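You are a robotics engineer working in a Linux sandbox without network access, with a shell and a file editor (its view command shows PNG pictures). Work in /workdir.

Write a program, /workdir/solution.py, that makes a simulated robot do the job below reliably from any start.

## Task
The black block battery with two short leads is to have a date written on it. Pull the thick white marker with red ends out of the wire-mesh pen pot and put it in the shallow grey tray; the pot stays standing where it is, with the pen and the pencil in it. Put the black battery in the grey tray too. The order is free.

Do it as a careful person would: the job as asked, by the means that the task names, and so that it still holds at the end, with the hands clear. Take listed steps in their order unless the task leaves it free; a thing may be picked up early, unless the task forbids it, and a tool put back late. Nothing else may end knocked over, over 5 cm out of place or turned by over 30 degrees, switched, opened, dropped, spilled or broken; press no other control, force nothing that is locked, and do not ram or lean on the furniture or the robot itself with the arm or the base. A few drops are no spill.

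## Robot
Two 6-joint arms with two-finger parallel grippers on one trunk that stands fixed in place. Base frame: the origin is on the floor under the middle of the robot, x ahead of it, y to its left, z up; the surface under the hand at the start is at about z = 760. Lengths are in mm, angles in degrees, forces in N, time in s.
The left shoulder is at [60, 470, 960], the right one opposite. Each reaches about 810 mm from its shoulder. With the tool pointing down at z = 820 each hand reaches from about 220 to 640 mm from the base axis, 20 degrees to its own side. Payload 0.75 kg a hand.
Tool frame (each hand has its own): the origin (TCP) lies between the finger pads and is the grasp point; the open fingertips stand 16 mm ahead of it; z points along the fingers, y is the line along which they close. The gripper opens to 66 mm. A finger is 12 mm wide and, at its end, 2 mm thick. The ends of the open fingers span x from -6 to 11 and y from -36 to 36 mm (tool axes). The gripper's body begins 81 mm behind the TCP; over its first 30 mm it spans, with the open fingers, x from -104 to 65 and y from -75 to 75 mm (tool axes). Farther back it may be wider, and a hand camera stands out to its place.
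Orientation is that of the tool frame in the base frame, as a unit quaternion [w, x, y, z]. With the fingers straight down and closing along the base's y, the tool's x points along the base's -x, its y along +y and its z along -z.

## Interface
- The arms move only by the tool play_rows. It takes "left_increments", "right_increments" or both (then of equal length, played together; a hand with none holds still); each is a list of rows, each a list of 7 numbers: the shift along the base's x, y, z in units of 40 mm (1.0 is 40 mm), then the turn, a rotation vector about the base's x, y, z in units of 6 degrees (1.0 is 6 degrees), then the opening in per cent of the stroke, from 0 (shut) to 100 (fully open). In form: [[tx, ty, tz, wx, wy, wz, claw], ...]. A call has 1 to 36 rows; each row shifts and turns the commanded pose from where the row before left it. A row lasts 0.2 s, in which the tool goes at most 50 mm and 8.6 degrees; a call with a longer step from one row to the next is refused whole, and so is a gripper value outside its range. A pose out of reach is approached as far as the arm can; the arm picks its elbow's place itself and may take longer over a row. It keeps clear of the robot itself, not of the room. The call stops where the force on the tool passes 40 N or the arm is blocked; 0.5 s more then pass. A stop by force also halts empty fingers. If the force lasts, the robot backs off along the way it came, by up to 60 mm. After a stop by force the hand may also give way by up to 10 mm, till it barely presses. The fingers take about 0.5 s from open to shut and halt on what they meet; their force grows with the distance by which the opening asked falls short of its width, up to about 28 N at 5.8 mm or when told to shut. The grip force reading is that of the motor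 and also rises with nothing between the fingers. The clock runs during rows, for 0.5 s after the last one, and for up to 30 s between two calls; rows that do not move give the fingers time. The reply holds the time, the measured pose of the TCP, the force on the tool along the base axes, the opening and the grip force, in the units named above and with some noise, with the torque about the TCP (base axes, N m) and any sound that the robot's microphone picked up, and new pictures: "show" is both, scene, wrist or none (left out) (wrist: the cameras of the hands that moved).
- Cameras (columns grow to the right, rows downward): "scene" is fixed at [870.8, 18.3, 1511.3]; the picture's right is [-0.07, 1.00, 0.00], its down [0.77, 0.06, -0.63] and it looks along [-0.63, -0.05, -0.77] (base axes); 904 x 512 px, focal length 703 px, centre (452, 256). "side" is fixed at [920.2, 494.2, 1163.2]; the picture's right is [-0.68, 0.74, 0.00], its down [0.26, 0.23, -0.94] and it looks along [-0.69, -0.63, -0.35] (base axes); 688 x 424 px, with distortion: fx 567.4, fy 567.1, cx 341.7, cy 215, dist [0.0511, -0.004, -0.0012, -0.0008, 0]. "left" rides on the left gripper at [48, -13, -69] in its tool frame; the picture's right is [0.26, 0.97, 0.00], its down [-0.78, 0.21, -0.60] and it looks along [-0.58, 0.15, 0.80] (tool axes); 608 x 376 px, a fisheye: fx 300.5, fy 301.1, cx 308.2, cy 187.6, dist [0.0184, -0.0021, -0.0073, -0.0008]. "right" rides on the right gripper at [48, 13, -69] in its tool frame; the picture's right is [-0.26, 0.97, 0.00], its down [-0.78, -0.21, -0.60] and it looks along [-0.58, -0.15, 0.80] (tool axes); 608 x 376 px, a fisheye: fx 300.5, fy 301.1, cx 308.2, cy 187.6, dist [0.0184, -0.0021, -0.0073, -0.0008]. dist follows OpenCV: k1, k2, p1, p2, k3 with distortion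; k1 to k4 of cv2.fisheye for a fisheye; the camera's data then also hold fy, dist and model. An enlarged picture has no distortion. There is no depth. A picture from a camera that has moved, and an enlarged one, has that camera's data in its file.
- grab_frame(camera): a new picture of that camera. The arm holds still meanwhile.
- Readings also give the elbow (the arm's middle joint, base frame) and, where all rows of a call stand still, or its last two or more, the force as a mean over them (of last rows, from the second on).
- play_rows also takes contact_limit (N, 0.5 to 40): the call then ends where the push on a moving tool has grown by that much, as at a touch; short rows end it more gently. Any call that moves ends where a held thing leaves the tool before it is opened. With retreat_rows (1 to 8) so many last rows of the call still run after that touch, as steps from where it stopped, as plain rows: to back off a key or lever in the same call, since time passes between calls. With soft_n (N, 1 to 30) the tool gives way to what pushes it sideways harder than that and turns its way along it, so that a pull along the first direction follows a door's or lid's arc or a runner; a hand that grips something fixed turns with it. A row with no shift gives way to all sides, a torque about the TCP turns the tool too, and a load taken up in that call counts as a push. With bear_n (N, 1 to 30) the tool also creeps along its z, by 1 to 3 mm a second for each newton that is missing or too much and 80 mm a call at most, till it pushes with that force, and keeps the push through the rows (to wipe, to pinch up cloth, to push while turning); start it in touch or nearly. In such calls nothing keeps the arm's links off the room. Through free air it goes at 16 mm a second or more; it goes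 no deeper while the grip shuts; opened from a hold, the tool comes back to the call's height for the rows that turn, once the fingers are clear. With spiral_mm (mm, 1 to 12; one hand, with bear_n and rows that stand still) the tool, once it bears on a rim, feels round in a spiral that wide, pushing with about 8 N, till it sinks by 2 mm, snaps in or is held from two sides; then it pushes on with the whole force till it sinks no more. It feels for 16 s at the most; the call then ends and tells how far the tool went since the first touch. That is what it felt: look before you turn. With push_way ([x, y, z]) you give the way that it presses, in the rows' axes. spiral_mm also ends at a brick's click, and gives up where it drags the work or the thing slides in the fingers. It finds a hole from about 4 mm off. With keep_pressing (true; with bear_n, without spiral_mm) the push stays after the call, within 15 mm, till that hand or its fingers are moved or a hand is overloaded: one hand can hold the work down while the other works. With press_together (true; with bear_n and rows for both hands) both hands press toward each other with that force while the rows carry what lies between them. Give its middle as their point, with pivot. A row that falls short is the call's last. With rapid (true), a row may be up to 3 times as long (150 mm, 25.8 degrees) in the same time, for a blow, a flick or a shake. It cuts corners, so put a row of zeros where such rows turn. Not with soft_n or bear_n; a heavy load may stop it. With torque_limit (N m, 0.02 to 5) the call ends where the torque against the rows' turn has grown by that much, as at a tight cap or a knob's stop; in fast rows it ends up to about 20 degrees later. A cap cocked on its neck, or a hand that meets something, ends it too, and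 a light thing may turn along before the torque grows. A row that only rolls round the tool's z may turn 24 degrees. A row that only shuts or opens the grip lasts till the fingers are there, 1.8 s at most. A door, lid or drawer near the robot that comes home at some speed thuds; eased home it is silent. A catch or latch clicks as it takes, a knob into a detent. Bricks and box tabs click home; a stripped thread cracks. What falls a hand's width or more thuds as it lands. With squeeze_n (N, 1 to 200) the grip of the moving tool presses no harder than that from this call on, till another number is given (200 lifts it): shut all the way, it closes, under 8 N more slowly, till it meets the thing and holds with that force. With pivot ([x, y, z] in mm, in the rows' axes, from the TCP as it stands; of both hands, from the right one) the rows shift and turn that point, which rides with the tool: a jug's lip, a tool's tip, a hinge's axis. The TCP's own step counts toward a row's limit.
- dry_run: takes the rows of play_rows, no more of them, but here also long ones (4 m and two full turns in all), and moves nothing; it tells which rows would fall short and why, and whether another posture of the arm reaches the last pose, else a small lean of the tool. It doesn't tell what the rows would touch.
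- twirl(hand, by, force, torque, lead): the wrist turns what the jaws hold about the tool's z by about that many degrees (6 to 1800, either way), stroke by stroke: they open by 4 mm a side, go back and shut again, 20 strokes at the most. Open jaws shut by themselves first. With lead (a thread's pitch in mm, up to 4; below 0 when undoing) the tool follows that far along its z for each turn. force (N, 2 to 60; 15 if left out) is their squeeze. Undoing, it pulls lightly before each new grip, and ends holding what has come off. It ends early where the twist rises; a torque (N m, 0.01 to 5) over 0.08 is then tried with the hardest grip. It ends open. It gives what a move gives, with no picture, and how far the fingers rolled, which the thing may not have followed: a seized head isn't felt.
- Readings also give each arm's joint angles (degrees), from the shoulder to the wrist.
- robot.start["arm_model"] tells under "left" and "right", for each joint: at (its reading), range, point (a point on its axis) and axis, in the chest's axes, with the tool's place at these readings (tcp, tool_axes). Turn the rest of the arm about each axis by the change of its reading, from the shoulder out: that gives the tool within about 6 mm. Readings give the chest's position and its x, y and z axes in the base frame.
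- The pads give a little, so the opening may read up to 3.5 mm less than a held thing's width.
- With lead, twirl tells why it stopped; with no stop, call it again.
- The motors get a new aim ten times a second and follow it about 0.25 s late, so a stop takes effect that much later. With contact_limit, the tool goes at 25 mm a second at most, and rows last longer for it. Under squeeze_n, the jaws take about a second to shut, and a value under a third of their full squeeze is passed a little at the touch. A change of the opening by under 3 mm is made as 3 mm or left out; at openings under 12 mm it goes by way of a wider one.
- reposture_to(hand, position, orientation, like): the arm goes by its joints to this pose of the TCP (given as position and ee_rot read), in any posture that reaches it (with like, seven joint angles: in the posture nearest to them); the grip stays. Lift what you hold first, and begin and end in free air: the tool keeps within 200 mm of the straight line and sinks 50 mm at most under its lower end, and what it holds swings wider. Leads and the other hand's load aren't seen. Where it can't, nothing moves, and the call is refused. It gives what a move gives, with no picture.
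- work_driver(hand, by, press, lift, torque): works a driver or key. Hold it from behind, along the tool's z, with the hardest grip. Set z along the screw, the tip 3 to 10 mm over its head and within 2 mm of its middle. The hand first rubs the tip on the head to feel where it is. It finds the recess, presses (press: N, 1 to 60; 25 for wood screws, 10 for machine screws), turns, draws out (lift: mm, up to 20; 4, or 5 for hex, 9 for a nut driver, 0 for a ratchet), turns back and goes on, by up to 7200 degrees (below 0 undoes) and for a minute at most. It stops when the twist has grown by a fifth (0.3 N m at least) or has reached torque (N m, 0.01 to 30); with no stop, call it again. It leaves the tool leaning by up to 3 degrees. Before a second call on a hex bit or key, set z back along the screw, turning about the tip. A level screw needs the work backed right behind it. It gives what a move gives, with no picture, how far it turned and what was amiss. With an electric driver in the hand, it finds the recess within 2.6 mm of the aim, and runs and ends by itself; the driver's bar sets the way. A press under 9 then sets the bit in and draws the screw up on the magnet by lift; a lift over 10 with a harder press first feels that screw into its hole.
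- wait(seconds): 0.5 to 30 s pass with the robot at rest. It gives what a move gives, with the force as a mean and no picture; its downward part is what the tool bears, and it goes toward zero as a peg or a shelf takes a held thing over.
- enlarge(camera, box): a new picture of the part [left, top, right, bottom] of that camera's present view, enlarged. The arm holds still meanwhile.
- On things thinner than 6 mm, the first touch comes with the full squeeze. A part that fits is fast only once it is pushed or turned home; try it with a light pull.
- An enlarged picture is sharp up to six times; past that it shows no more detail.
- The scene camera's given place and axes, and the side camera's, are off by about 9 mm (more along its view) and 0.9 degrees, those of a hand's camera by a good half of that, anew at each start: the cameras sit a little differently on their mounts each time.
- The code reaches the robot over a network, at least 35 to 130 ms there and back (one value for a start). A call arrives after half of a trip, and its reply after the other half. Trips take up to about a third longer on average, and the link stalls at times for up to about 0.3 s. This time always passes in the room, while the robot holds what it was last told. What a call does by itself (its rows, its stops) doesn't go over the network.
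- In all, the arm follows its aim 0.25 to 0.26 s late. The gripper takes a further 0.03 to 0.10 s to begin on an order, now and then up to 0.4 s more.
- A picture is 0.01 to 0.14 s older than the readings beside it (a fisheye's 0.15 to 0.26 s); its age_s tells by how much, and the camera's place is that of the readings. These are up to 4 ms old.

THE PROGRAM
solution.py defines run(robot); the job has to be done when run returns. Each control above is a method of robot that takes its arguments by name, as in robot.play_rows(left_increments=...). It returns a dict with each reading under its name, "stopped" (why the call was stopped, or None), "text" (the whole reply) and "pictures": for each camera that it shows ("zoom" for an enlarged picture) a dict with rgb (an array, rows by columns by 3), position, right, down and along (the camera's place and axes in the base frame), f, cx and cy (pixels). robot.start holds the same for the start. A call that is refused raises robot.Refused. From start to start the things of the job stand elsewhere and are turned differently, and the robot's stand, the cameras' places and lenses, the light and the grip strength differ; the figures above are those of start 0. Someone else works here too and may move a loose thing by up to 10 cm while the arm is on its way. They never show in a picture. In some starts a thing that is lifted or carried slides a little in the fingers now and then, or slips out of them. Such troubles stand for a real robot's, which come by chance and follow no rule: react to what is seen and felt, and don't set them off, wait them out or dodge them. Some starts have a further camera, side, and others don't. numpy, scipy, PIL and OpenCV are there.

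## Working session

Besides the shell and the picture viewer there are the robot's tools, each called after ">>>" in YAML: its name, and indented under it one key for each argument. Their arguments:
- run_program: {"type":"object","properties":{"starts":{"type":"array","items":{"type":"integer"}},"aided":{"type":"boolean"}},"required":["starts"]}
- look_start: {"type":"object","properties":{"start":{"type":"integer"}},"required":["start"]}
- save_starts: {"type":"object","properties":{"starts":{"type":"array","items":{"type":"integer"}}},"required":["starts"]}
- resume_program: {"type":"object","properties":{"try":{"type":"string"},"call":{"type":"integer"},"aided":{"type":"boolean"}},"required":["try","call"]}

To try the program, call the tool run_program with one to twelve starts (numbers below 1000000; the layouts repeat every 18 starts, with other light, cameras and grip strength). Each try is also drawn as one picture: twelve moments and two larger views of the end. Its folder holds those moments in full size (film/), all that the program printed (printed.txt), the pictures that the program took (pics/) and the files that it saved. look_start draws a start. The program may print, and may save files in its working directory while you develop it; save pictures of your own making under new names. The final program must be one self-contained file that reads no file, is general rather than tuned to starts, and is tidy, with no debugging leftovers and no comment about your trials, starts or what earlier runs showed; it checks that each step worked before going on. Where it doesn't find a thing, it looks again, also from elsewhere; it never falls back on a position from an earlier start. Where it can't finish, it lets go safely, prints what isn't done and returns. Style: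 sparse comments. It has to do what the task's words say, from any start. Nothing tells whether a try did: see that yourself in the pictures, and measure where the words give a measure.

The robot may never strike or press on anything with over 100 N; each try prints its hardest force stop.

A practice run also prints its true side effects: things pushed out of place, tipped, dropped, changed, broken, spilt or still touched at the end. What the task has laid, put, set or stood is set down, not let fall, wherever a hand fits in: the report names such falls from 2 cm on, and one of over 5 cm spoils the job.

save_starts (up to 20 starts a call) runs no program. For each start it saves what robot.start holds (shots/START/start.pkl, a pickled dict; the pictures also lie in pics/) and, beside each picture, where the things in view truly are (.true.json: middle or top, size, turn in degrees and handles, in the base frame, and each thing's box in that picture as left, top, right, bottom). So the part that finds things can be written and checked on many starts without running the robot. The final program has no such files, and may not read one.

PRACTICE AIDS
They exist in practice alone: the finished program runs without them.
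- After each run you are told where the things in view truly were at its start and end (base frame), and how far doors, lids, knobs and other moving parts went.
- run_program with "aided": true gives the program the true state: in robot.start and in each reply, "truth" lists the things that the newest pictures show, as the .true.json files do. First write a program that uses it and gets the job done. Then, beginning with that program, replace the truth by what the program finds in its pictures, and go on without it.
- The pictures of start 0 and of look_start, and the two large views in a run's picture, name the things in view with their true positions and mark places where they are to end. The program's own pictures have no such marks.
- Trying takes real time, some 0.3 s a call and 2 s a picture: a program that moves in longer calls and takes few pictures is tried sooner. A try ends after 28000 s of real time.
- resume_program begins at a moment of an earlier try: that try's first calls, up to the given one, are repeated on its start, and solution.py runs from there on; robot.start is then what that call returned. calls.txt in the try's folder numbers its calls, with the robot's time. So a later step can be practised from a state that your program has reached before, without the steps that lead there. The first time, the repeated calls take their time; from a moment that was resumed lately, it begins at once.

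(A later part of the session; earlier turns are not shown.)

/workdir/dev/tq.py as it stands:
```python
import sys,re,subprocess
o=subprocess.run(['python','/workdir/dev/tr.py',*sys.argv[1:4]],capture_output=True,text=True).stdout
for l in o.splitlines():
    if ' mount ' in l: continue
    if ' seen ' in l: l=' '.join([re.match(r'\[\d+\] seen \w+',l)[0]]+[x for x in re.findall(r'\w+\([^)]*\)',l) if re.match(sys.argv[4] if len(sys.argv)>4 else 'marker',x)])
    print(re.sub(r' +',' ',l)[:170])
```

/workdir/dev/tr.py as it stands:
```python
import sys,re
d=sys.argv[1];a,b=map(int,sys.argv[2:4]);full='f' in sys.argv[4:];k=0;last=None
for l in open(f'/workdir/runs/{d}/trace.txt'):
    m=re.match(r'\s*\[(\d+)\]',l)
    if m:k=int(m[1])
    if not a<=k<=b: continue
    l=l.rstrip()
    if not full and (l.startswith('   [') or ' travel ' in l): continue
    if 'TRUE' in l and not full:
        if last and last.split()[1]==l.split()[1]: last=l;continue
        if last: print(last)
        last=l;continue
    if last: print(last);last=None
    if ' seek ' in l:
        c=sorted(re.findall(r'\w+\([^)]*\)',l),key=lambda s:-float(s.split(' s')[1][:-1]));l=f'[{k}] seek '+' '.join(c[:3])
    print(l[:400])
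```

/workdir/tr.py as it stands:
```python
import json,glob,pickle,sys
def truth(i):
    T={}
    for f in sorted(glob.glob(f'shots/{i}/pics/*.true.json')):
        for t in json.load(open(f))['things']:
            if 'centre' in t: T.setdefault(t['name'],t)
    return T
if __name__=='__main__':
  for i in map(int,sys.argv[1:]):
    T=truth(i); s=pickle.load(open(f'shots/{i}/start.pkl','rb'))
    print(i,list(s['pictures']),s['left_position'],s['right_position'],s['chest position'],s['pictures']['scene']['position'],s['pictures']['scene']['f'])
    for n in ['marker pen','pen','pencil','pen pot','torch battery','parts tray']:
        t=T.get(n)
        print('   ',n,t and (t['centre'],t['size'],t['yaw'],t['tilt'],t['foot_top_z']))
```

>>> run_program:
  starts: [915366,31013,242,244,250,251,224,228,232,31004]
  aided: true

```text
start 915366: the program ran to its end; ended at 232 s after 107 calls; force stops 0; side effects: none; picture: runs/033_start915366/film.png
truly, at the start (base frame, mm): marker pen middle [472.0, 16.0, 831.0], turned 17.0 degrees; parts tray top [411.0, 194.0, 764.0], turned -92.0 degrees; torch battery middle [477.0, -130.0, 770.0], turned -4.0 degrees; pen middle [469.0, -28.0, 835.0], turned 92.0 degrees; parts tray middle [411.0, 194.0, 772.0], turned -92.0 degrees; pencil middle [498.0, -16.0, 849.0], turned 151.0 degrees; pen pot middle [470.0, 0.0, 809.0], turned -90.0 degrees; torch tail cap middle [620.0, 320.0, 844.0], turned -90.0 degrees; pocket torch switch middle [605.0, 320.0, 802.0], slid to -0.0 (shut 0.0, open 6.0); treble knob middle [599.0, 152.0, 771.0], turned to 50.0 degrees (shut -135.0, open 135.0); pocket torch middle [620.0, 320.0, 798.0], turned -90.0 degrees; bass knob middle [604.0, 133.0, 771.0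], turned to -0.0 degrees (shut -135.0, open 135.0); volume knob middle [608.0, 114.0, 771.0], turned to 70.0 degrees (shut 0.0, open 270.0); amplifier middle [657.0, 145.0, 770.0], turned 102.0 degrees; stylus middle [570.0, -301.0, 764.0], turned 75.0 degrees; torch reflector middle [661.0, -157.0, 777.0], turned -58.0 degrees
truly, at the end (base frame, mm): marker pen middle [384.0, 184.0, 774.0], turned -99.0 degrees; parts tray top [407.0, 195.0, 764.0], turned -91.0 degrees; torch battery middle [416.0, 159.0, 774.0], turned 159.0 degrees; sponge middle [420.0, 700.0, 776.0]; block battery middle [555.0, -479.0, 768.0], turned 82.0 degrees; stylus middle [570.0, -301.0, 764.0], turned 75.0 degrees; rechargeable cell middle [605.0, 592.0, 771.0], turned -91.0 degrees; cell tester sliding contact middle [640.0, 495.0, 790.0], slid to 0.0 (shut 0.0, open 12.0); rechargeable cell middle [605.0, 660.0, 771.0], turned -95.0 degrees; torch tail cap middle [620.0, 320.0, 844.0], turned -90.0 degrees; pocket torch switch middle [605.0, 320.0, 802.0], slid to -0.0 (shut 0.0, open 6.0); red probe middle [612.0, -516.0, 765.0], turned 90.0 degrees; cell tray middle [635.0, 625.0, 767.0], turned -90.0 degrees
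truly, parts that move: pocket torch switch slides from 0 (shut) to 6 (open) mm: -0 at the start, -0 to -0 on the way, -0 at the end; treble knob turns from -135 (shut) to 135 (open) degrees: 50 at the start, 50 to 50 on the way, 50 at the end; bass knob turns from -135 (shut) to 135 (open) degrees: -0 at the start, -0 to -0 on the way, -0 at the end; volume knob turns from 0 (shut) to 270 (open) degrees: 70 at the start, 70 to 70 on the way, 70 at the end; red clip jaw turns from 0 (shut) to 14 (open) degrees: -0 at the start, -0 to -0 on the way, -0 at the end; cell tester sliding contact slides from 0 (shut) to 12 (open) mm: 0 at the start, 0 to 0 on the way, 0 at the end; small black clip jaw turns from 0 (shut) to 14 (open) degrees: -0 at the start, -0 to -0 on the way, -0 at the end; torch slide switch slides from 0 (shut) to 4 (open) mm: 0 at the start, 0 to 0 on the way, 0 at the end
[65] Trying again: the marker is not where it was seen
[107] Both lie in the tray.

start 31013: the program ran to its end; ended at 290 s after 127 calls; force stops 0; side effects: none; picture: runs/033_start31013/film.png
truly, at the start (base frame, mm): marker pen middle [472.0, -33.0, 831.0], turned 17.0 degrees; parts tray top [432.0, 163.0, 764.0], turned -115.0 degrees; torch battery middle [387.0, -124.0, 770.0], turned -73.0 degrees; pen middle [469.0, -78.0, 835.0], turned 92.0 degrees; pencil middle [498.0, -66.0, 849.0], turned 151.0 degrees; pen pot middle [470.0, -50.0, 809.0], turned -90.0 degrees; parts tray middle [432.0, 163.0, 772.0], turned -115.0 degrees; stylus middle [570.0, -350.0, 764.0], turned 75.0 degrees; torch reflector middle [661.0, -207.0, 777.0], turned -58.0 degrees; treble knob middle [599.0, 102.0, 771.0], turned to 50.0 degrees (shut -135.0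, open 135.0); torch tail cap middle [620.0, 270.0, 844.0], turned -90.0 degrees; volume knob middle [608.0, 64.0, 771.0], turned to 70.0 degrees (shut 0.0, open 270.0); bass knob middle [604.0, 83.0, 771.0], turned to -0.0 degrees (shut -135.0, open 135.0)
truly, at the end (base frame, mm): marker pen middle [403.0, 169.0, 774.0], turned -121.0 degrees; parts tray top [431.0, 163.0, 764.0], turned -115.0 degrees; torch battery middle [444.0, 127.0, 774.0], turned -79.0 degrees; sponge middle [420.0, 650.0, 776.0]; block battery middle [555.0, -529.0, 768.0], turned 82.0 degrees; red probe middle [612.0, -566.0, 765.0], turned 90.0 degrees; stylus middle [570.0, -350.0, 764.0], turned 75.0 degrees
truly, parts that move: treble knob turns from -135 (shut) to 135 (open) degrees: 50 at the start, 50 to 50 on the way, 50 at the end; volume knob turns from 0 (shut) to 270 (open) degrees: 70 at the start, 70 to 70 on the way, 70 at the end; bass knob turns from -135 (shut) to 135 (open) degrees: -0 at the start, -0 to -0 on the way, -0 at the end; cell tester sliding contact slides from 0 (shut) to 12 (open) mm: 0 at the start, 0 to 0 on the way, 0 at the end; red clip jaw turns from 0 (shut) to 14 (open) degrees: -0 at the start, -0 to -0 on the way, -0 at the end; pocket torch switch slides from 0 (shut) to 6 (open) mm: -0 at the start, -0 to -0 on the way, -0 at the end
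[11] Trying again: the battery is not before the fingers
[32] Trying again: the battery has slipped out of the fingers
[53] Trying again: the battery has slipped out of the fingers
[127] Both lie in the tray.

start 242: the program ran to its end; ended at 405 s after 162 calls; force stops 0; side effects: none; picture: runs/033_start242/film.png
truly, at the start (base frame, mm): marker pen middle [472.0, -83.0, 831.0], turned 17.0 degrees; parts tray top [393.0, 167.0, 764.0], turned 136.0 degrees; torch battery middle [383.0, -153.0, 770.0], turned -136.0 degrees; pen middle [469.0, -128.0, 835.0], turned 92.0 degrees; pencil middle [498.0, -116.0, 849.0], turned 151.0 degrees; pen pot middle [470.0, -100.0, 809.0], turned -90.0 degrees; parts tray middle [393.0, 167.0, 772.0], turned 136.0 degrees; torch reflector middle [661.0, -257.0, 777.0], turned -58.0 degrees; volume knob middle [608.0, 14.0, 771.0], turned to 70.0 degrees (shut 0.0, open 270.0); phone middle [651.0, -63.0, 764.0], turned -78.0 degrees; bass knob middle [604.0, 33.0, 771.0], turned to -0.0 degrees (shut -135.0, open 135.0); red clip jaw middle [680.0, -178.0, 767.0], turned to -0.0 degrees (shut 0.0, open 14.0); stylus middle [570.0, -400.0, 764.0], turned 75.0 degrees; treble knob middle [599.0, 52.0, 771.0], turned to 50.0 degrees (shut -135.0, open 135.0); torch tail cap middle [620.0, 220.0, 844.0], turned -90.0 degrees; pocket torch switch middle [605.0, 220.0, 802.0], slid to -0.0 (shut 0.0, open 6.0)
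truly, at the end (base frame, mm): marker pen middle [383.0, 161.0, 774.0], turned 130.0 degrees; parts tray top [392.0, 168.0, 764.0], turned 136.0 degrees; torch battery middle [438.0, 156.0, 784.0], turned -141.0 degrees; stylus middle [570.0, -400.0, 764.0], turned 75.0 degrees; block battery middle [555.0, -579.0, 768.0], turned 82.0 degrees; pen middle [469.0, -128.0, 835.0], turned 92.0 degrees; sponge middle [420.0, 600.0, 776.0]; pencil middle [498.0, -116.0, 849.0], turned 151.0 degrees; circuit board middle [655.0, -495.0, 767.0], turned -84.0 degrees
truly, parts that move: volume knob turns from 0 (shut) to 270 (open) degrees: 70 at the start, 70 to 70 on the way, 70 at the end; bass knob turns from -135 (shut) to 135 (open) degrees: -0 at the start, -0 to -0 on the way, -0 at the end; red clip jaw turns from 0 (shut) to 14 (open) degrees: -0 at the start, -0 to -0 on the way, -0 at the end; treble knob turns from -135 (shut) to 135 (open) degrees: 50 at the start, 50 to 50 on the way, 50 at the end; pocket torch switch slides from 0 (shut) to 6 (open) mm: -0 at the start, -0 to -0 on the way, -0 at the end; small black clip jaw turns from 0 (shut) to 14 (open) degrees: -0 at the start, -0 to -0 on the way, -0 at the end; cell tester sliding contact slides from 0 (shut) to 12 (open) mm: 0 at the start, 0 to 0 on the way, 0 at the end
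[12] Trying again: the battery is not before the fingers
[38] Trying again: the battery has slipped out of the fingers
[61] Trying again: the battery has slipped out of the fingers
[162] Both lie in the tray.

start 244: the program ran to its end; ended at 197 s after 100 calls; force stops 0; side effects: none; picture: runs/033_start244/film.png
truly, at the start (base frame, mm): marker pen middle [522.0, 16.0, 831.0], turned 17.0 degrees; parts tray top [449.0, 204.0, 764.0], turned -122.0 degrees; torch battery middle [445.0, -150.0, 770.0], turned -88.0 degrees; pen middle [519.0, -28.0, 835.0], turned 92.0 degrees; pencil middle [548.0, -16.0, 849.0], turned 151.0 degrees; pen pot middle [520.0, 0.0, 809.0], turned -90.0 degrees; parts tray middle [449.0, 204.0, 772.0], turned -122.0 degrees; stylus middle [620.0, -301.0, 764.0], turned 75.0 degrees; torch reflector middle [711.0, -157.0, 777.0], turned -58.0 degrees; treble knob middle [649.0, 152.0, 771.0], turned to 50.0 degrees (shut -135.0, open 135.0); bass knob middle [654.0, 133.0, 771.0], turned to -0.0 degrees (shut -135.0, open 135.0); torch tail cap middle [670.0, 320.0, 844.0], turned -90.0 degrees; volume knob middle [658.0, 114.0, 771.0], turned to 70.0 degrees (shut 0.0, open 270.0)
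truly, at the end (base frame, mm): marker pen middle [418.0, 224.0, 774.0], turned -120.0 degrees; parts tray top [448.0, 204.0, 764.0], turned -121.0 degrees; torch battery middle [455.0, 184.0, 774.0], turned -10.0 degrees; sponge middle [470.0, 700.0, 776.0]; block battery middle [605.0, -479.0, 768.0], turned 82.0 degrees; stylus middle [620.0, -301.0, 764.0], turned 75.0 degrees
truly, parts that move: treble knob turns from -135 (shut) to 135 (open) degrees: 50 at the start, 50 to 50 on the way, 50 at the end; bass knob turns from -135 (shut) to 135 (open) degrees: -0 at the start, -0 to -0 on the way, -0 at the end; volume knob turns from 0 (shut) to 270 (open) degrees: 70 at the start, 70 to 70 on the way, 70 at the end; red clip jaw turns from 0 (shut) to 14 (open) degrees: -0 at the start, -0 to -0 on the way, -0 at the end; pocket torch switch slides from 0 (shut) to 6 (open) mm: -0 at the start, -0 to -0 on the way, -0 at the end; cell tester sliding contact slides from 0 (shut) to 12 (open) mm: 0 at the start, 0 to 0 on the way, 0 at the end
[100] Both lie in the tray.

start 250: the program ran to its end; ended at 229 s after 116 calls; force stops 0; side effects: none; picture: runs/033_start250/film.png
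truly, at the start (base frame, mm): marker pen middle [522.0, 16.0, 831.0], turned 17.0 degrees; parts tray top [406.0, 203.0, 764.0], turned -132.0 degrees; torch battery middle [411.0, -168.0, 770.0], turned -174.0 degrees; pen middle [519.0, -28.0, 835.0], turned 92.0 degrees; pencil middle [548.0, -16.0, 849.0], turned 151.0 degrees; pen pot middle [520.0, 0.0, 809.0], turned -90.0 degrees; parts tray middle [406.0, 203.0, 772.0], turned -132.0 degrees
truly, at the end (base frame, mm): marker pen middle [372.0, 215.0, 773.0], turned 48.0 degrees; parts tray top [406.0, 203.0, 764.0], turned -132.0 degrees; torch battery middle [385.0, 172.0, 774.0], turned 119.0 degrees; block battery middle [605.0, -479.0, 768.0], turned 82.0 degrees; parts tray middle [406.0, 203.0, 772.0], turned -132.0 degrees; stylus middle [620.0, -301.0, 764.0], turned 75.0 degrees
truly, parts that move: red clip jaw turns from 0 (shut) to 14 (open) degrees: -0 at the start, -0 to -0 on the way, -0 at the end; volume knob turns from 0 (shut) to 270 (open) degrees: 70 at the start, 70 to 70 on the way, 70 at the end; bass knob turns from -135 (shut) to 135 (open) degrees: -0 at the start, -0 to -0 on the way, -0 at the end; treble knob turns from -135 (shut) to 135 (open) degrees: 50 at the start, 50 to 50 on the way, 50 at the end; pocket torch switch slides from 0 (shut) to 6 (open) mm: -0 at the start, -0 to -0 on the way, -0 at the end
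[12] Trying again: the battery is not before the fingers
[116] Both lie in the tray.

start 251: the program ran to its end; ended at 141 s after 62 calls; force stops 0; side effects: none; picture: runs/033_start251/film.png
truly, at the start (base frame, mm): marker pen middle [472.0, -34.0, 831.0], turned 17.0 degrees; parts tray top [432.0, 163.0, 764.0], turned -115.0 degrees; torch battery middle [387.0, -124.0, 770.0], turned -73.0 degrees; pen middle [469.0, -78.0, 835.0], turned 92.0 degrees; pencil middle [498.0, -66.0, 849.0], turned 151.0 degrees; pen pot middle [470.0, -50.0, 809.0], turned -90.0 degrees; parts tray middle [432.0, 163.0, 772.0], turned -115.0 degrees; stylus middle [570.0, -351.0, 764.0], turned 75.0 degrees; treble knob middle [599.0, 102.0, 771.0], turned to 50.0 degrees (shut -135.0, open 135.0); torch tail cap middle [620.0, 270.0, 844.0], turned -90.0 degrees; torch reflector middle [661.0, -207.0, 777.0], turned -58.0 degrees; bass knob middle [604.0, 83.0, 771.0], turned to -0.0 degrees (shut -135.0, open 135.0); pocket torch switch middle [605.0, 270.0, 802.0], slid to -0.0 (shut 0.0, open 6.0); volume knob middle [608.0, 64.0, 771.0], turned to 70.0 degrees (shut 0.0, open 270.0); black lamp wire middle [689.0, -187.0, 782.0]; red clip jaw middle [680.0, -129.0, 767.0], turned to -0.0 degrees (shut 0.0, open 14.0)
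truly, at the end (base frame, mm): marker pen middle [438.0, 163.0, 774.0], turned 81.0 degrees; parts tray top [428.0, 159.0, 764.0], turned -115.0 degrees; torch battery middle [391.0, 120.0, 774.0], turned -112.0 degrees; sponge middle [420.0, 650.0, 776.0]; stylus middle [570.0, -351.0, 764.0], turned 75.0 degrees; block battery middle [555.0, -529.0, 768.0], turned 82.0 degrees; pen middle [469.0, -78.0, 835.0], turned 92.0 degrees; glass fuse middle [556.0, -610.0, 763.0], turned -75.0 degrees; pencil middle [498.0, -66.0, 849.0], turned 151.0 degrees; circuit board middle [655.0, -445.0, 767.0], turned -84.0 degrees; red probe middle [612.0, -566.0, 765.0], turned 90.0 degrees
truly, parts that move: treble knob turns from -135 (shut) to 135 (open) degrees: 50 at the start, 50 to 50 on the way, 50 at the end; bass knob turns from -135 (shut) to 135 (open) degrees: -0 at the start, -0 to -0 on the way, -0 at the end; pocket torch switch slides from 0 (shut) to 6 (open) mm: -0 at the start, -0 to -0 on the way, -0 at the end; volume knob turns from 0 (shut) to 270 (open) degrees: 70 at the start, 70 to 70 on the way, 70 at the end; red clip jaw turns from 0 (shut) to 14 (open) degrees: -0 at the start, -0 to -0 on the way, -0 at the end; phone power button slides from 0 (shut) to 0 (open) mm: -0 at the start, -0 to -0 on the way, -0 at the end
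[62] Both lie in the tray.

start 224: the program ran to its end; ended at 647 s after 235 calls; force stops 0; side effects: none; picture: runs/033_start224/film.png
truly, at the start (base frame, mm): marker pen middle [472.0, -84.0, 831.0], turned 17.0 degrees; parts tray top [393.0, 167.0, 764.0], turned 136.0 degrees; torch battery middle [383.0, -154.0, 770.0], turned -136.0 degrees; pen middle [469.0, -128.0, 835.0], turned 92.0 degrees; pencil middle [498.0, -116.0, 849.0], turned 151.0 degrees; pen pot middle [470.0, -100.0, 809.0], turned -90.0 degrees; parts tray middle [393.0, 167.0, 772.0], turned 136.0 degrees; torch tail cap middle [620.0, 220.0, 844.0], turned -90.0 degrees; torch reflector middle [661.0, -257.0, 777.0], turned -58.0 degrees; pocket torch switch middle [605.0, 220.0, 802.0], slid to -0.0 (shut 0.0, open 6.0); stylus middle [570.0, -401.0, 764.0], turned 75.0 degrees; volume knob middle [608.0, 14.0, 771.0], turned to 70.0 degrees (shut 0.0, open 270.0); phone middle [651.0, -64.0, 764.0], turned -78.0 degrees; red clip jaw middle [680.0, -179.0, 767.0], turned to -0.0 degrees (shut 0.0, open 14.0); treble knob middle [599.0, 52.0, 771.0], turned to 50.0 degrees (shut -135.0, open 135.0); bass knob middle [604.0, 33.0, 771.0], turned to -0.0 degrees (shut -135.0, open 135.0)
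truly, at the end (base frame, mm): marker pen middle [377.0, 156.0, 774.0], turned 133.0 degrees; parts tray top [393.0, 167.0, 764.0], turned 136.0 degrees; torch battery middle [447.0, 159.0, 774.0], turned -143.0 degrees; sponge middle [420.0, 600.0, 776.0]; cell tray middle [635.0, 525.0, 767.0], turned -90.0 degrees; cell tester sliding contact middle [640.0, 395.0, 790.0], slid to 0.0 (shut 0.0, open 12.0)
truly, parts that move: pocket torch switch slides from 0 (shut) to 6 (open) mm: -0 at the start, -0 to -0 on the way, -0 at the end; volume knob turns from 0 (shut) to 270 (open) degrees: 70 at the start, 70 to 70 on the way, 70 at the end; red clip jaw turns from 0 (shut) to 14 (open) degrees: -0 at the start, -0 to -0 on the way, -0 at the end; treble knob turns from -135 (shut) to 135 (open) degrees: 50 at the start, 50 to 50 on the way, 50 at the end; bass knob turns from -135 (shut) to 135 (open) degrees: -0 at the start, -0 to -0 on the way, -0 at the end; cell tester sliding contact slides from 0 (shut) to 12 (open) mm: 0 at the start, 0 to 0 on the way, 0 at the end; cell charger sliding contact slides from 0 (shut) to 12 (open) mm: 0 at the start, 0 to 0 on the way, 0 at the end; small black clip jaw turns from 0 (shut) to 14 (open) degrees: -0 at the start, -0 to -0 on the way, -0 at the end
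[15] Trying again: the right arm did not get there
[33] Trying again: the right arm did not get there
[48] Trying again: the battery is not before the fingers
[77] Trying again: the right arm did not get there
[235] Both lie in the tray.

start 228: the program ran to its end; ended at 205 s after 112 calls; force stops 0; side effects: none; picture: runs/033_start228/film.png
truly, at the start (base frame, mm): marker pen middle [472.0, 16.0, 831.0], turned 17.0 degrees; parts tray top [411.0, 194.0, 764.0], turned -92.0 degrees; torch battery middle [477.0, -130.0, 770.0], turned -4.0 degrees; pen middle [469.0, -28.0, 835.0], turned 92.0 degrees; pencil middle [498.0, -16.0, 849.0], turned 151.0 degrees; pen pot middle [470.0, 0.0, 809.0], turned -90.0 degrees; parts tray middle [411.0, 194.0, 772.0], turned -92.0 degrees; stylus middle [570.0, -301.0, 764.0], turned 75.0 degrees; torch reflector middle [661.0, -157.0, 777.0], turned -58.0 degrees; black lamp wire middle [689.0, -137.0, 782.0]; red clip jaw middle [680.0, -79.0, 767.0], turned to -0.0 degrees (shut 0.0, open 14.0); red clip middle [679.0, -79.0, 764.0], turned 164.0 degrees; yellow lamp wire middle [695.0, -147.0, 779.0]; red lamp wire middle [698.0, -150.0, 781.0]; switch cap middle [688.0, -166.0, 761.0], turned -132.0 degrees; phone middle [651.0, 36.0, 764.0], turned -78.0 degrees
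truly, at the end (base frame, mm): marker pen middle [426.0, 193.0, 774.0], turned 79.0 degrees; parts tray top [411.0, 194.0, 764.0], turned -92.0 degrees; torch battery middle [399.0, 239.0, 774.0], turned -19.0 degrees; sponge middle [420.0, 700.0, 776.0]; block battery middle [555.0, -479.0, 768.0], turned 82.0 degrees; stylus middle [570.0, -301.0, 764.0], turned 75.0 degrees; glass fuse middle [556.0, -560.0, 763.0], turned -75.0 degrees; rechargeable cell middle [605.0, 592.0, 771.0], turned -91.0 degrees; rechargeable cell middle [605.0, 660.0, 771.0], turned -95.0 degrees
truly, parts that move: red clip jaw turns from 0 (shut) to 14 (open) degrees: -0 at the start, -0 to -0 on the way, -0 at the end; cell tester sliding contact slides from 0 (shut) to 12 (open) mm: 0 at the start, 0 to 0 on the way, 0 at the end; pocket torch switch slides from 0 (shut) to 6 (open) mm: -0 at the start, -0 to -0 on the way, -0 at the end; torch slide switch slides from 0 (shut) to 4 (open) mm: 0 at the start, 0 to 0 on the way, 0 at the end; volume knob turns from 0 (shut) to 270 (open) degrees: 70 at the start, 70 to 70 on the way, 70 at the end; bass knob turns from -135 (shut) to 135 (open) degrees: -0 at the start, -0 to -0 on the way, -0 at the end; treble knob turns from -135 (shut) to 135 (open) degrees: 50 at the start, 50 to 50 on the way, 50 at the end
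[112] Both lie in the tray.

start 232: the program ran to its end; ended at 339 s after 159 calls; force stops 0; side effects: none; picture: runs/033_start232/film.png
truly, at the start (base frame, mm): marker pen middle [522.0, 16.0, 831.0], turned 17.0 degrees; parts tray top [406.0, 203.0, 764.0], turned -132.0 degrees; torch battery middle [411.0, -168.0, 770.0], turned -174.0 degrees; parts tray middle [406.0, 203.0, 772.0], turned -132.0 degrees; pen middle [519.0, -28.0, 835.0], turned 92.0 degrees; pencil middle [548.0, -16.0, 849.0], turned 151.0 degrees; pen pot middle [520.0, 0.0, 809.0], turned -90.0 degrees; torch tail cap middle [670.0, 320.0, 844.0], turned -90.0 degrees; treble knob middle [649.0, 152.0, 771.0], turned to 50.0 degrees (shut -135.0, open 135.0); bass knob middle [654.0, 133.0, 771.0], turned to -0.0 degrees (shut -135.0, open 135.0); pocket torch switch middle [655.0, 320.0, 802.0], slid to -0.0 (shut 0.0, open 6.0); volume knob middle [658.0, 114.0, 771.0], turned to 70.0 degrees (shut 0.0, open 270.0); pocket torch middle [670.0, 320.0, 798.0], turned -90.0 degrees; amplifier middle [707.0, 145.0, 770.0], turned 102.0 degrees; stylus middle [620.0, -301.0, 764.0], turned 75.0 degrees; phone middle [701.0, 36.0, 764.0], turned -78.0 degrees
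truly, at the end (base frame, mm): marker pen middle [392.0, 223.0, 774.0], turned -144.0 degrees; parts tray top [406.0, 201.0, 764.0], turned -132.0 degrees; torch battery middle [371.0, 157.0, 774.0], turned 119.0 degrees; block battery middle [605.0, -479.0, 768.0], turned 82.0 degrees; stylus middle [620.0, -301.0, 764.0], turned 75.0 degrees
truly, parts that move: treble knob turns from -135 (shut) to 135 (open) degrees: 50 at the start, 50 to 50 on the way, 50 at the end; bass knob turns from -135 (shut) to 135 (open) degrees: -0 at the start, -0 to -0 on the way, -0 at the end; pocket torch switch slides from 0 (shut) to 6 (open) mm: -0 at the start, -0 to -0 on the way, -0 at the end; volume knob turns from 0 (shut) to 270 (open) degrees: 70 at the start, 70 to 70 on the way, 70 at the end; red clip jaw turns from 0 (shut) to 14 (open) degrees: -0 at the start, -0 to -0 on the way, -0 at the end
[11] Trying again: the battery is not before the fingers
[39] Trying again: the battery has slipped out of the fingers
[159] Both lie in the tray.

start 31004: the program ran to its end; ended at 211 s after 97 calls; force stops 0; side effects: none; picture: runs/033_start31004/film.png
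truly, at the start (base frame, mm): marker pen middle [472.0, -83.0, 831.0], turned 17.0 degrees; parts tray top [393.0, 167.0, 764.0], turned 136.0 degrees; torch battery middle [383.0, -153.0, 770.0], turned -136.0 degrees; pen middle [469.0, -128.0, 835.0], turned 92.0 degrees; pencil middle [498.0, -116.0, 849.0], turned 151.0 degrees; pen pot middle [470.0, -100.0, 809.0], turned -90.0 degrees; parts tray middle [393.0, 167.0, 772.0], turned 136.0 degrees; torch tail cap middle [620.0, 220.0, 844.0], turned -90.0 degrees; pocket torch switch middle [605.0, 220.0, 802.0], slid to -0.0 (shut 0.0, open 6.0); treble knob middle [599.0, 52.0, 771.0], turned to 50.0 degrees (shut -135.0, open 135.0); bass knob middle [604.0, 33.0, 771.0], turned to -0.0 degrees (shut -135.0, open 135.0); pocket torch middle [620.0, 220.0, 798.0], turned -90.0 degrees; volume knob middle [608.0, 14.0, 771.0], turned to 70.0 degrees (shut 0.0, open 270.0); phone middle [651.0, -63.0, 764.0], turned -78.0 degrees; amplifier middle [657.0, 45.0, 770.0], turned 103.0 degrees; torch reflector middle [661.0, -257.0, 777.0], turned -58.0 degrees
truly, at the end (base frame, mm): marker pen middle [417.0, 187.0, 773.0], turned -39.0 degrees; parts tray top [388.0, 166.0, 764.0], turned 137.0 degrees; torch battery middle [386.0, 149.0, 774.0], turned 50.0 degrees; stylus middle [570.0, -400.0, 764.0], turned 75.0 degrees; block battery middle [555.0, -579.0, 768.0], turned 82.0 degrees; rechargeable cell middle [605.0, 560.0, 771.0], turned -95.0 degrees; rechargeable cell middle [605.0, 492.0, 771.0], turned -91.0 degrees; pen middle [469.0, -128.0, 835.0], turned 92.0 degrees; cell tray middle [635.0, 525.0, 767.0], turned -90.0 degrees; pencil middle [498.0, -116.0, 849.0], turned 151.0 degrees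; cell tester sliding contact middle [640.0, 395.0, 790.0], slid to 0.0 (shut 0.0, open 12.0); rechargeable cell middle [661.0, 560.0, 771.0], turned -87.0 degrees; rechargeable cell middle [661.0, 492.0, 771.0], turned -83.0 degrees; circuit board middle [655.0, -495.0, 767.0], turned -84.0 degrees; red probe middle [612.0, -616.0, 765.0], turned 90.0 degrees
truly, parts that move: pocket torch switch slides from 0 (shut) to 6 (open) mm: -0 at the start, -0 to -0 on the way, -0 at the end; treble knob turns from -135 (shut) to 135 (open) degrees: 50 at the start, 50 to 50 on the way, 50 at the end; bass knob turns from -135 (shut) to 135 (open) degrees: -0 at the start, -0 to -0 on the way, -0 at the end; volume knob turns from 0 (shut) to 270 (open) degrees: 70 at the start, 70 to 70 on the way, 70 at the end; red clip jaw turns from 0 (shut) to 14 (open) degrees: -0 at the start, -0 to -0 on the way, -0 at the end; cell tester sliding contact slides from 0 (shut) to 12 (open) mm: 0 at the start, 0 to 0 on the way, 0 at the end
[97] Both lie in the tray.
```

```bash
cd /workdir && export OMP_NUM_THREADS=1; python dev/e20b.py 033 2>&1 | cut -c1-170; grep "!!\|plan \|TRUE torch.*tilt\|above\|aligned" runs/033_start242/trace.txt | awk '/TRUE/{l=$0;next}{if(l)print l;l="";print}END{print l}' | cut -c1-150; grep "seen scene" runs/033_start242/trace.txt | tail -3 | sed -E 's/pen\(.*pot\([^)]*\)//'
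```

```text
033_224 l mar k 130 s 0.97 plan [ 0. 11.] look [0. 7.] arm [-1. -1.] end [5. 9.] dyaw 0 above 2.8  looks 2 wall 50.0
033_224 l tor k 220 s 0.84 plan [-42. -35.] look [-6.  4.] arm [-1. -0.] end [-1.  4.] dyaw 0 above 2.0  looks 2 wall 50.0
033_228 l tor k 60 s 0.85 plan [29. 12.] look [  7. -14.] arm [ 0. -2.] end [ 10. -10.] dyaw 0 above 1.7  looks 1 wall 41.0
033_228 l mar k 95 s 0.82 plan [ -0. -24.] look [1. 6.] arm [-1. -0.] end [1. 9.] dyaw 0 above -2.6  looks 2 wall 55.0
033_232 l tor k 108 s 0.86 plan [-42. -12.] look [-9.  9.] arm [-1. -1.] end [-11.  15.] dyaw 0 above 1.9  looks 2 wall 58.0
033_232 l mar k 144 s 0.86 plan [-0. 24.] look [ 7. -5.] arm [ 1. -2.] end [6. 3.] dyaw 0 above -8.8  looks 3 wall 66.0
033_242 l mar k 118 s 0.94 plan [ 0. 13.] look [-1. -1.] arm [-3. -1.] end [ 4. -1.] dyaw 0 above 2.9  looks 2 wall 50.0
033_242 l tor k 146 s 0.91 plan [-42. -24.] look [ 1. -1.] arm [-4. -0.] end [5. 1.] dyaw 0 above 5.3  looks 1 wall 55.0
033_244 l tor k 55 s 0.9 plan [-28. -12.] look [14. -7.] arm [ 0. -4.] end [14. -0.] dyaw 0 above 10.9  looks 1 wall 58.0
033_244 l mar k 88 s 0.87 plan [ 0. 36.] look [-1. -0.] arm [-1. -1.] end [2. 1.] dyaw 0 above 2.9  looks 2 wall 44.0
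033_250 l tor k 66 s 0.81 plan [27. 11.] look [ 10. -12.] arm [-1.  3.] end [ 10. -15.] dyaw 0 above 2.7  looks 2 wall 66.0
033_250 l mar k 103 s 0.81 plan [ 14. -24.] look [2. 4.] arm [-1. -0.] end [ 1. -9.] dyaw 0 above 4.0  looks 2 wall 50.0
033_251 r tor k 20 s 0.61 plan [-42.  24.] look [-9. -8.] arm [ 1. -1.] end [-10.  -7.] dyaw 0 above 2.1  looks 1 wall 41.0
033_251 l mar k 50 s 0.59 plan [  0. -12.] look [5. 7.] arm [0. 1.] end [7. 4.] dyaw 0 above -6.6  looks 1 wall 58.0
033_31004 l tor k 51 s 0.75 plan [-27.  13.] look [14. -9.] arm [-1.  0.] end [18. -8.] dyaw 0 above 5.3  looks 1 wall 58.0
033_31004 l mar k 83 s 0.75 plan [  0. -25.] look [-7.  1.] arm [-3.  0.] end [ -4. -11.] dyaw 0 above 5.3  looks 2 wall 50.0
033_31013 l tor k 79 s 0.85 plan [-29. -12.] look [  0. -14.] arm [-1. -5.] end [  2. -11.] dyaw 0 above 4.0  looks 1 wall 55.0
033_31013 l mar k 112 s 0.95 plan [-0. 24.] look [-5.  1.] arm [-0. -1.] end [-6.  5.] dyaw 0 above -3.6  looks 2 wall 77.0
033_915366 l tor k 46 s 0.74 plan [-28. -12.] look [-6. 11.] arm [-3. -6.] end [-4. 16.] dyaw 0 above 4.0  looks 2 wall 66.0
      TRUE torch battery [ 383. -153.  770.] yaw -136.0 tilt 0
[5] plan right cost 26 77 relay [ 377. -133.  787.] z [ 0.47  0.1  -0.88] y [ 0.67 -0.69  0.28]
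[8] plan right cost 29 76 relay [ 389. -133.  787.] z [ 0.46  0.13 -0.88] y [ 0.72 -0.64  0.28]
[12] !! Trying again: the battery is not before the fingers
[20] plan right cost 26 77 relay [ 377. -133.  787.] z [ 0.47  0.1  -0.88] y [ 0.67 -0.69  0.28]
[23] plan right cost 30 76 relay [ 388. -132.  784.] z [ 0.4   0.14 -0.9 ] y [ 0.58 -0.8   0.14]
      TRUE torch battery [ 375. -157.  770.] yaw -166.0 tilt 0
[38] !! Trying again: the battery has slipped out of the fingers
[46] plan right cost 7 58 relay [ 375. -137.  780.] z [ 0.39  0.11 -0.91] y [ 0.27 -0.96  0.  ]
[49] plan right cost 9 55 relay [ 381. -139.  780.] z [ 0.39  0.13 -0.91] y [ 0.31 -0.95  0.  ]
      TRUE torch battery [ 386. -107.  780.] yaw -164.0 tilt 90
[61] !! Trying again: the battery has slipped out of the fingers
[70] plan right cost 16 68 relay [388. -96. 779.] z [ 0.51  0.14 -0.85] y [ 0.27 -0.96  0.  ]
[73] plan right cost 20 67 relay [394. -89. 779.] z [ 0.5   0.18 -0.85] y [ 0.34 -0.94  0.  ]
      TRUE torch battery [315.  18. 792.] yaw -82.0 tilt 92
[90] above 29.9
      TRUE torch battery [314.  35. 780.] yaw -59.0 tilt 90
[97] plan left cost 25 33 tray [473. -72. 882.] z [ 0.16 -0.91 -0.37] y [0.98 0.17 0.  ]
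[99] plan left cost 35 37 tray [493. -78. 888.] z [ 0.17 -0.97 -0.17] y [ 0.98  0.17 -0.  ]
[115] aligned tray(409,148,772 yaw136 el-0 s0.94) [ -1.5 -32.3  -9.8]
[118] aligned tray(391,174,772 yaw136 el-0 s0.94) [-18.7  26.1  -1. ]
[123] above 2.9
[131] plan left cost 5 49 tray [310.  50. 779.] z [ 0.  0. -1.] y [0.85 0.52 0.  ]
[133] plan left cost 5 45 tray [309.  53. 779.] z [ 0.  0. -1.] y [0.82 0.57 0.  ]
      TRUE torch battery [458. 156. 836.] yaw -141.0 tilt 90
[146] aligned tray(392,175,772 yaw136 el-0 s0.91) [-16.    1.7  -4.1]
      TRUE torch battery [440. 154. 786.] yaw -142.0 tilt 92
[153] above 5.3
      TRUE torch battery [438. 156. 786.] yaw -142.0 tilt 91
[162] !! Both lie in the tray.

[97] seen scene  tray(393,179,772 yaw136 el-0 s0.94) battery(309,52,770 yaw121 el0 s1.18)
[131] seen scene  tray(392,180,772 yaw136 el-0 s0.91) battery(309,52,770 yaw121 el-0 s1.20) marker(383,171,773 yaw-49 el0 s1.27)
[162] seen scene  tray(393,180,773 yaw136 el-0 s0.92) battery(441,173,770 yaw38 el-0 s1.20) marker(383,171,773 yaw-49 el0 s1.26)
```

View /workdir/runs/033_start242/film.png

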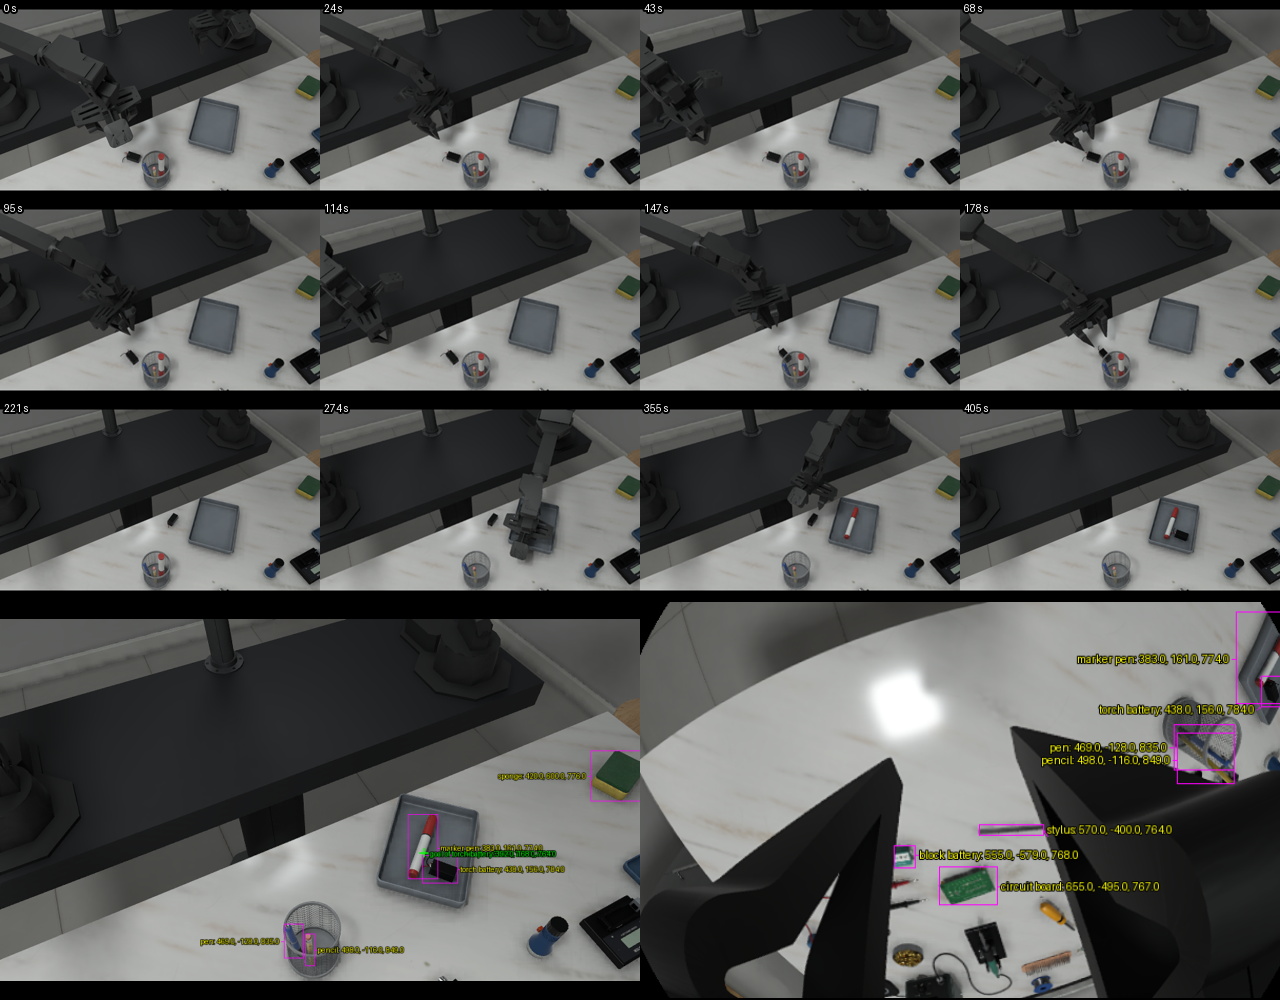

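```bash
cd /workdir && export OMP_NUM_THREADS=1; python dev/tq.py 033_start224 5 34 battery | cut -c1-160; echo ......; grep "!!\|plan \|above" runs/033_start224/trace.txt | cut -c1-130
```

```text
[6] seen side battery(383,-146,770 yaw44 el-0 s0.95)
[6] plan right cost 25 74 relay [ 368. -129. 784.] z [ 0.38 0.19 -0.9 ] y [ 0.68 -0.72 0.14]
[9] seek battery(389,-133,767 yaw49 el0 s0.94) battery(246,-124,769 yaw173 el0 s0.57) battery(314,175,771 yaw-15 el-0 s0.40)
[9] plan right cost 31 76 relay [ 386. -138. 784.] z [ 0.17 0.39 -0.9 ] y [ 0.74 -0.65 -0.14]
[15] !! Trying again: the right arm did not get there
[21] seen scene
[24] seen side battery(383,-146,770 yaw44 el-0 s0.94)
[24] plan right cost 25 74 relay [ 368. -128. 784.] z [ 0.38 0.19 -0.9 ] y [ 0.68 -0.72 0.14]
[27] seek battery(389,-132,769 yaw48 el0 s0.88) battery(245,-123,770 yaw173 el0 s0.57) battery(313,178,771 yaw-10 el-0 s0.41)
[27] plan right cost 31 76 relay [ 385. -137. 784.] z [ 0.18 0.39 -0.9 ] y [ 0.74 -0.66 -0.14]
[33] !! Trying again: the right arm did not get there
......
[6] plan right cost 25 74 relay [ 368. -129.  784.] z [ 0.38  0.19 -0.9 ] y [ 0.68 -0.72  0.14]
[9] plan right cost 31 76 relay [ 386. -138.  784.] z [ 0.17  0.39 -0.9 ] y [ 0.74 -0.65 -0.14]
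[15] !! Trying again: the right arm did not get there
[24] plan right cost 25 74 relay [ 368. -128.  784.] z [ 0.38  0.19 -0.9 ] y [ 0.68 -0.72  0.14]
[27] plan right cost 31 76 relay [ 385. -137.  784.] z [ 0.18  0.39 -0.9 ] y [ 0.74 -0.66 -0.14]
[33] !! Trying again: the right arm did not get there
[42] plan right cost 31 80 relay [ 367. -128.  780.] z [ 0.38  0.14 -0.91] y [ 0.34 -0.94  0.  ]
[45] plan right cost 36 81 relay [ 385. -132.  780.] z [ 0.25  0.12 -0.96] y [ 0.42 -0.91  0.  ]
[48] !! Trying again: the battery is not before the fingers
[74] plan left cost 46 55 tray [351. -87. 800.] z [ 0.11 -0.29 -0.95] y [-0.71  0.65 -0.28]
[77] !! Trying again: the right arm did not get there
[108] plan left cost 26 32 tray [465. -65. 882.] z [ 0.16 -0.91 -0.37] y [ 0.98  0.17 -0.  ]
[111] plan left cost 30 35 tray [492. -71. 884.] z [ 0.33 -0.9  -0.28] y [ 0.94  0.34 -0.  ]
[135] above 2.8
[165] plan right cost 0 46 relay [315. -83. 777.] z [ 0.  0. -1.] y [-0.75  0.66  0.  ]
[167] plan right cost 0 45 relay [ 334. -104.  779.] z [ 0.  0. -1.] y [-0.76  0.66  0.  ]
[186] above -1.9
[201] plan left cost 3 44 tray [347.  -4. 779.] z [-0.1  -0.1  -0.99] y [-0.69  0.72  0.  ]
[203] plan left cost 0 38 tray [324.  25. 779.] z [ 0.  0. -1.] y [-0.65  0.76  0.  ]
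[225] above 2.0
[235] !! Both lie in the tray.
```

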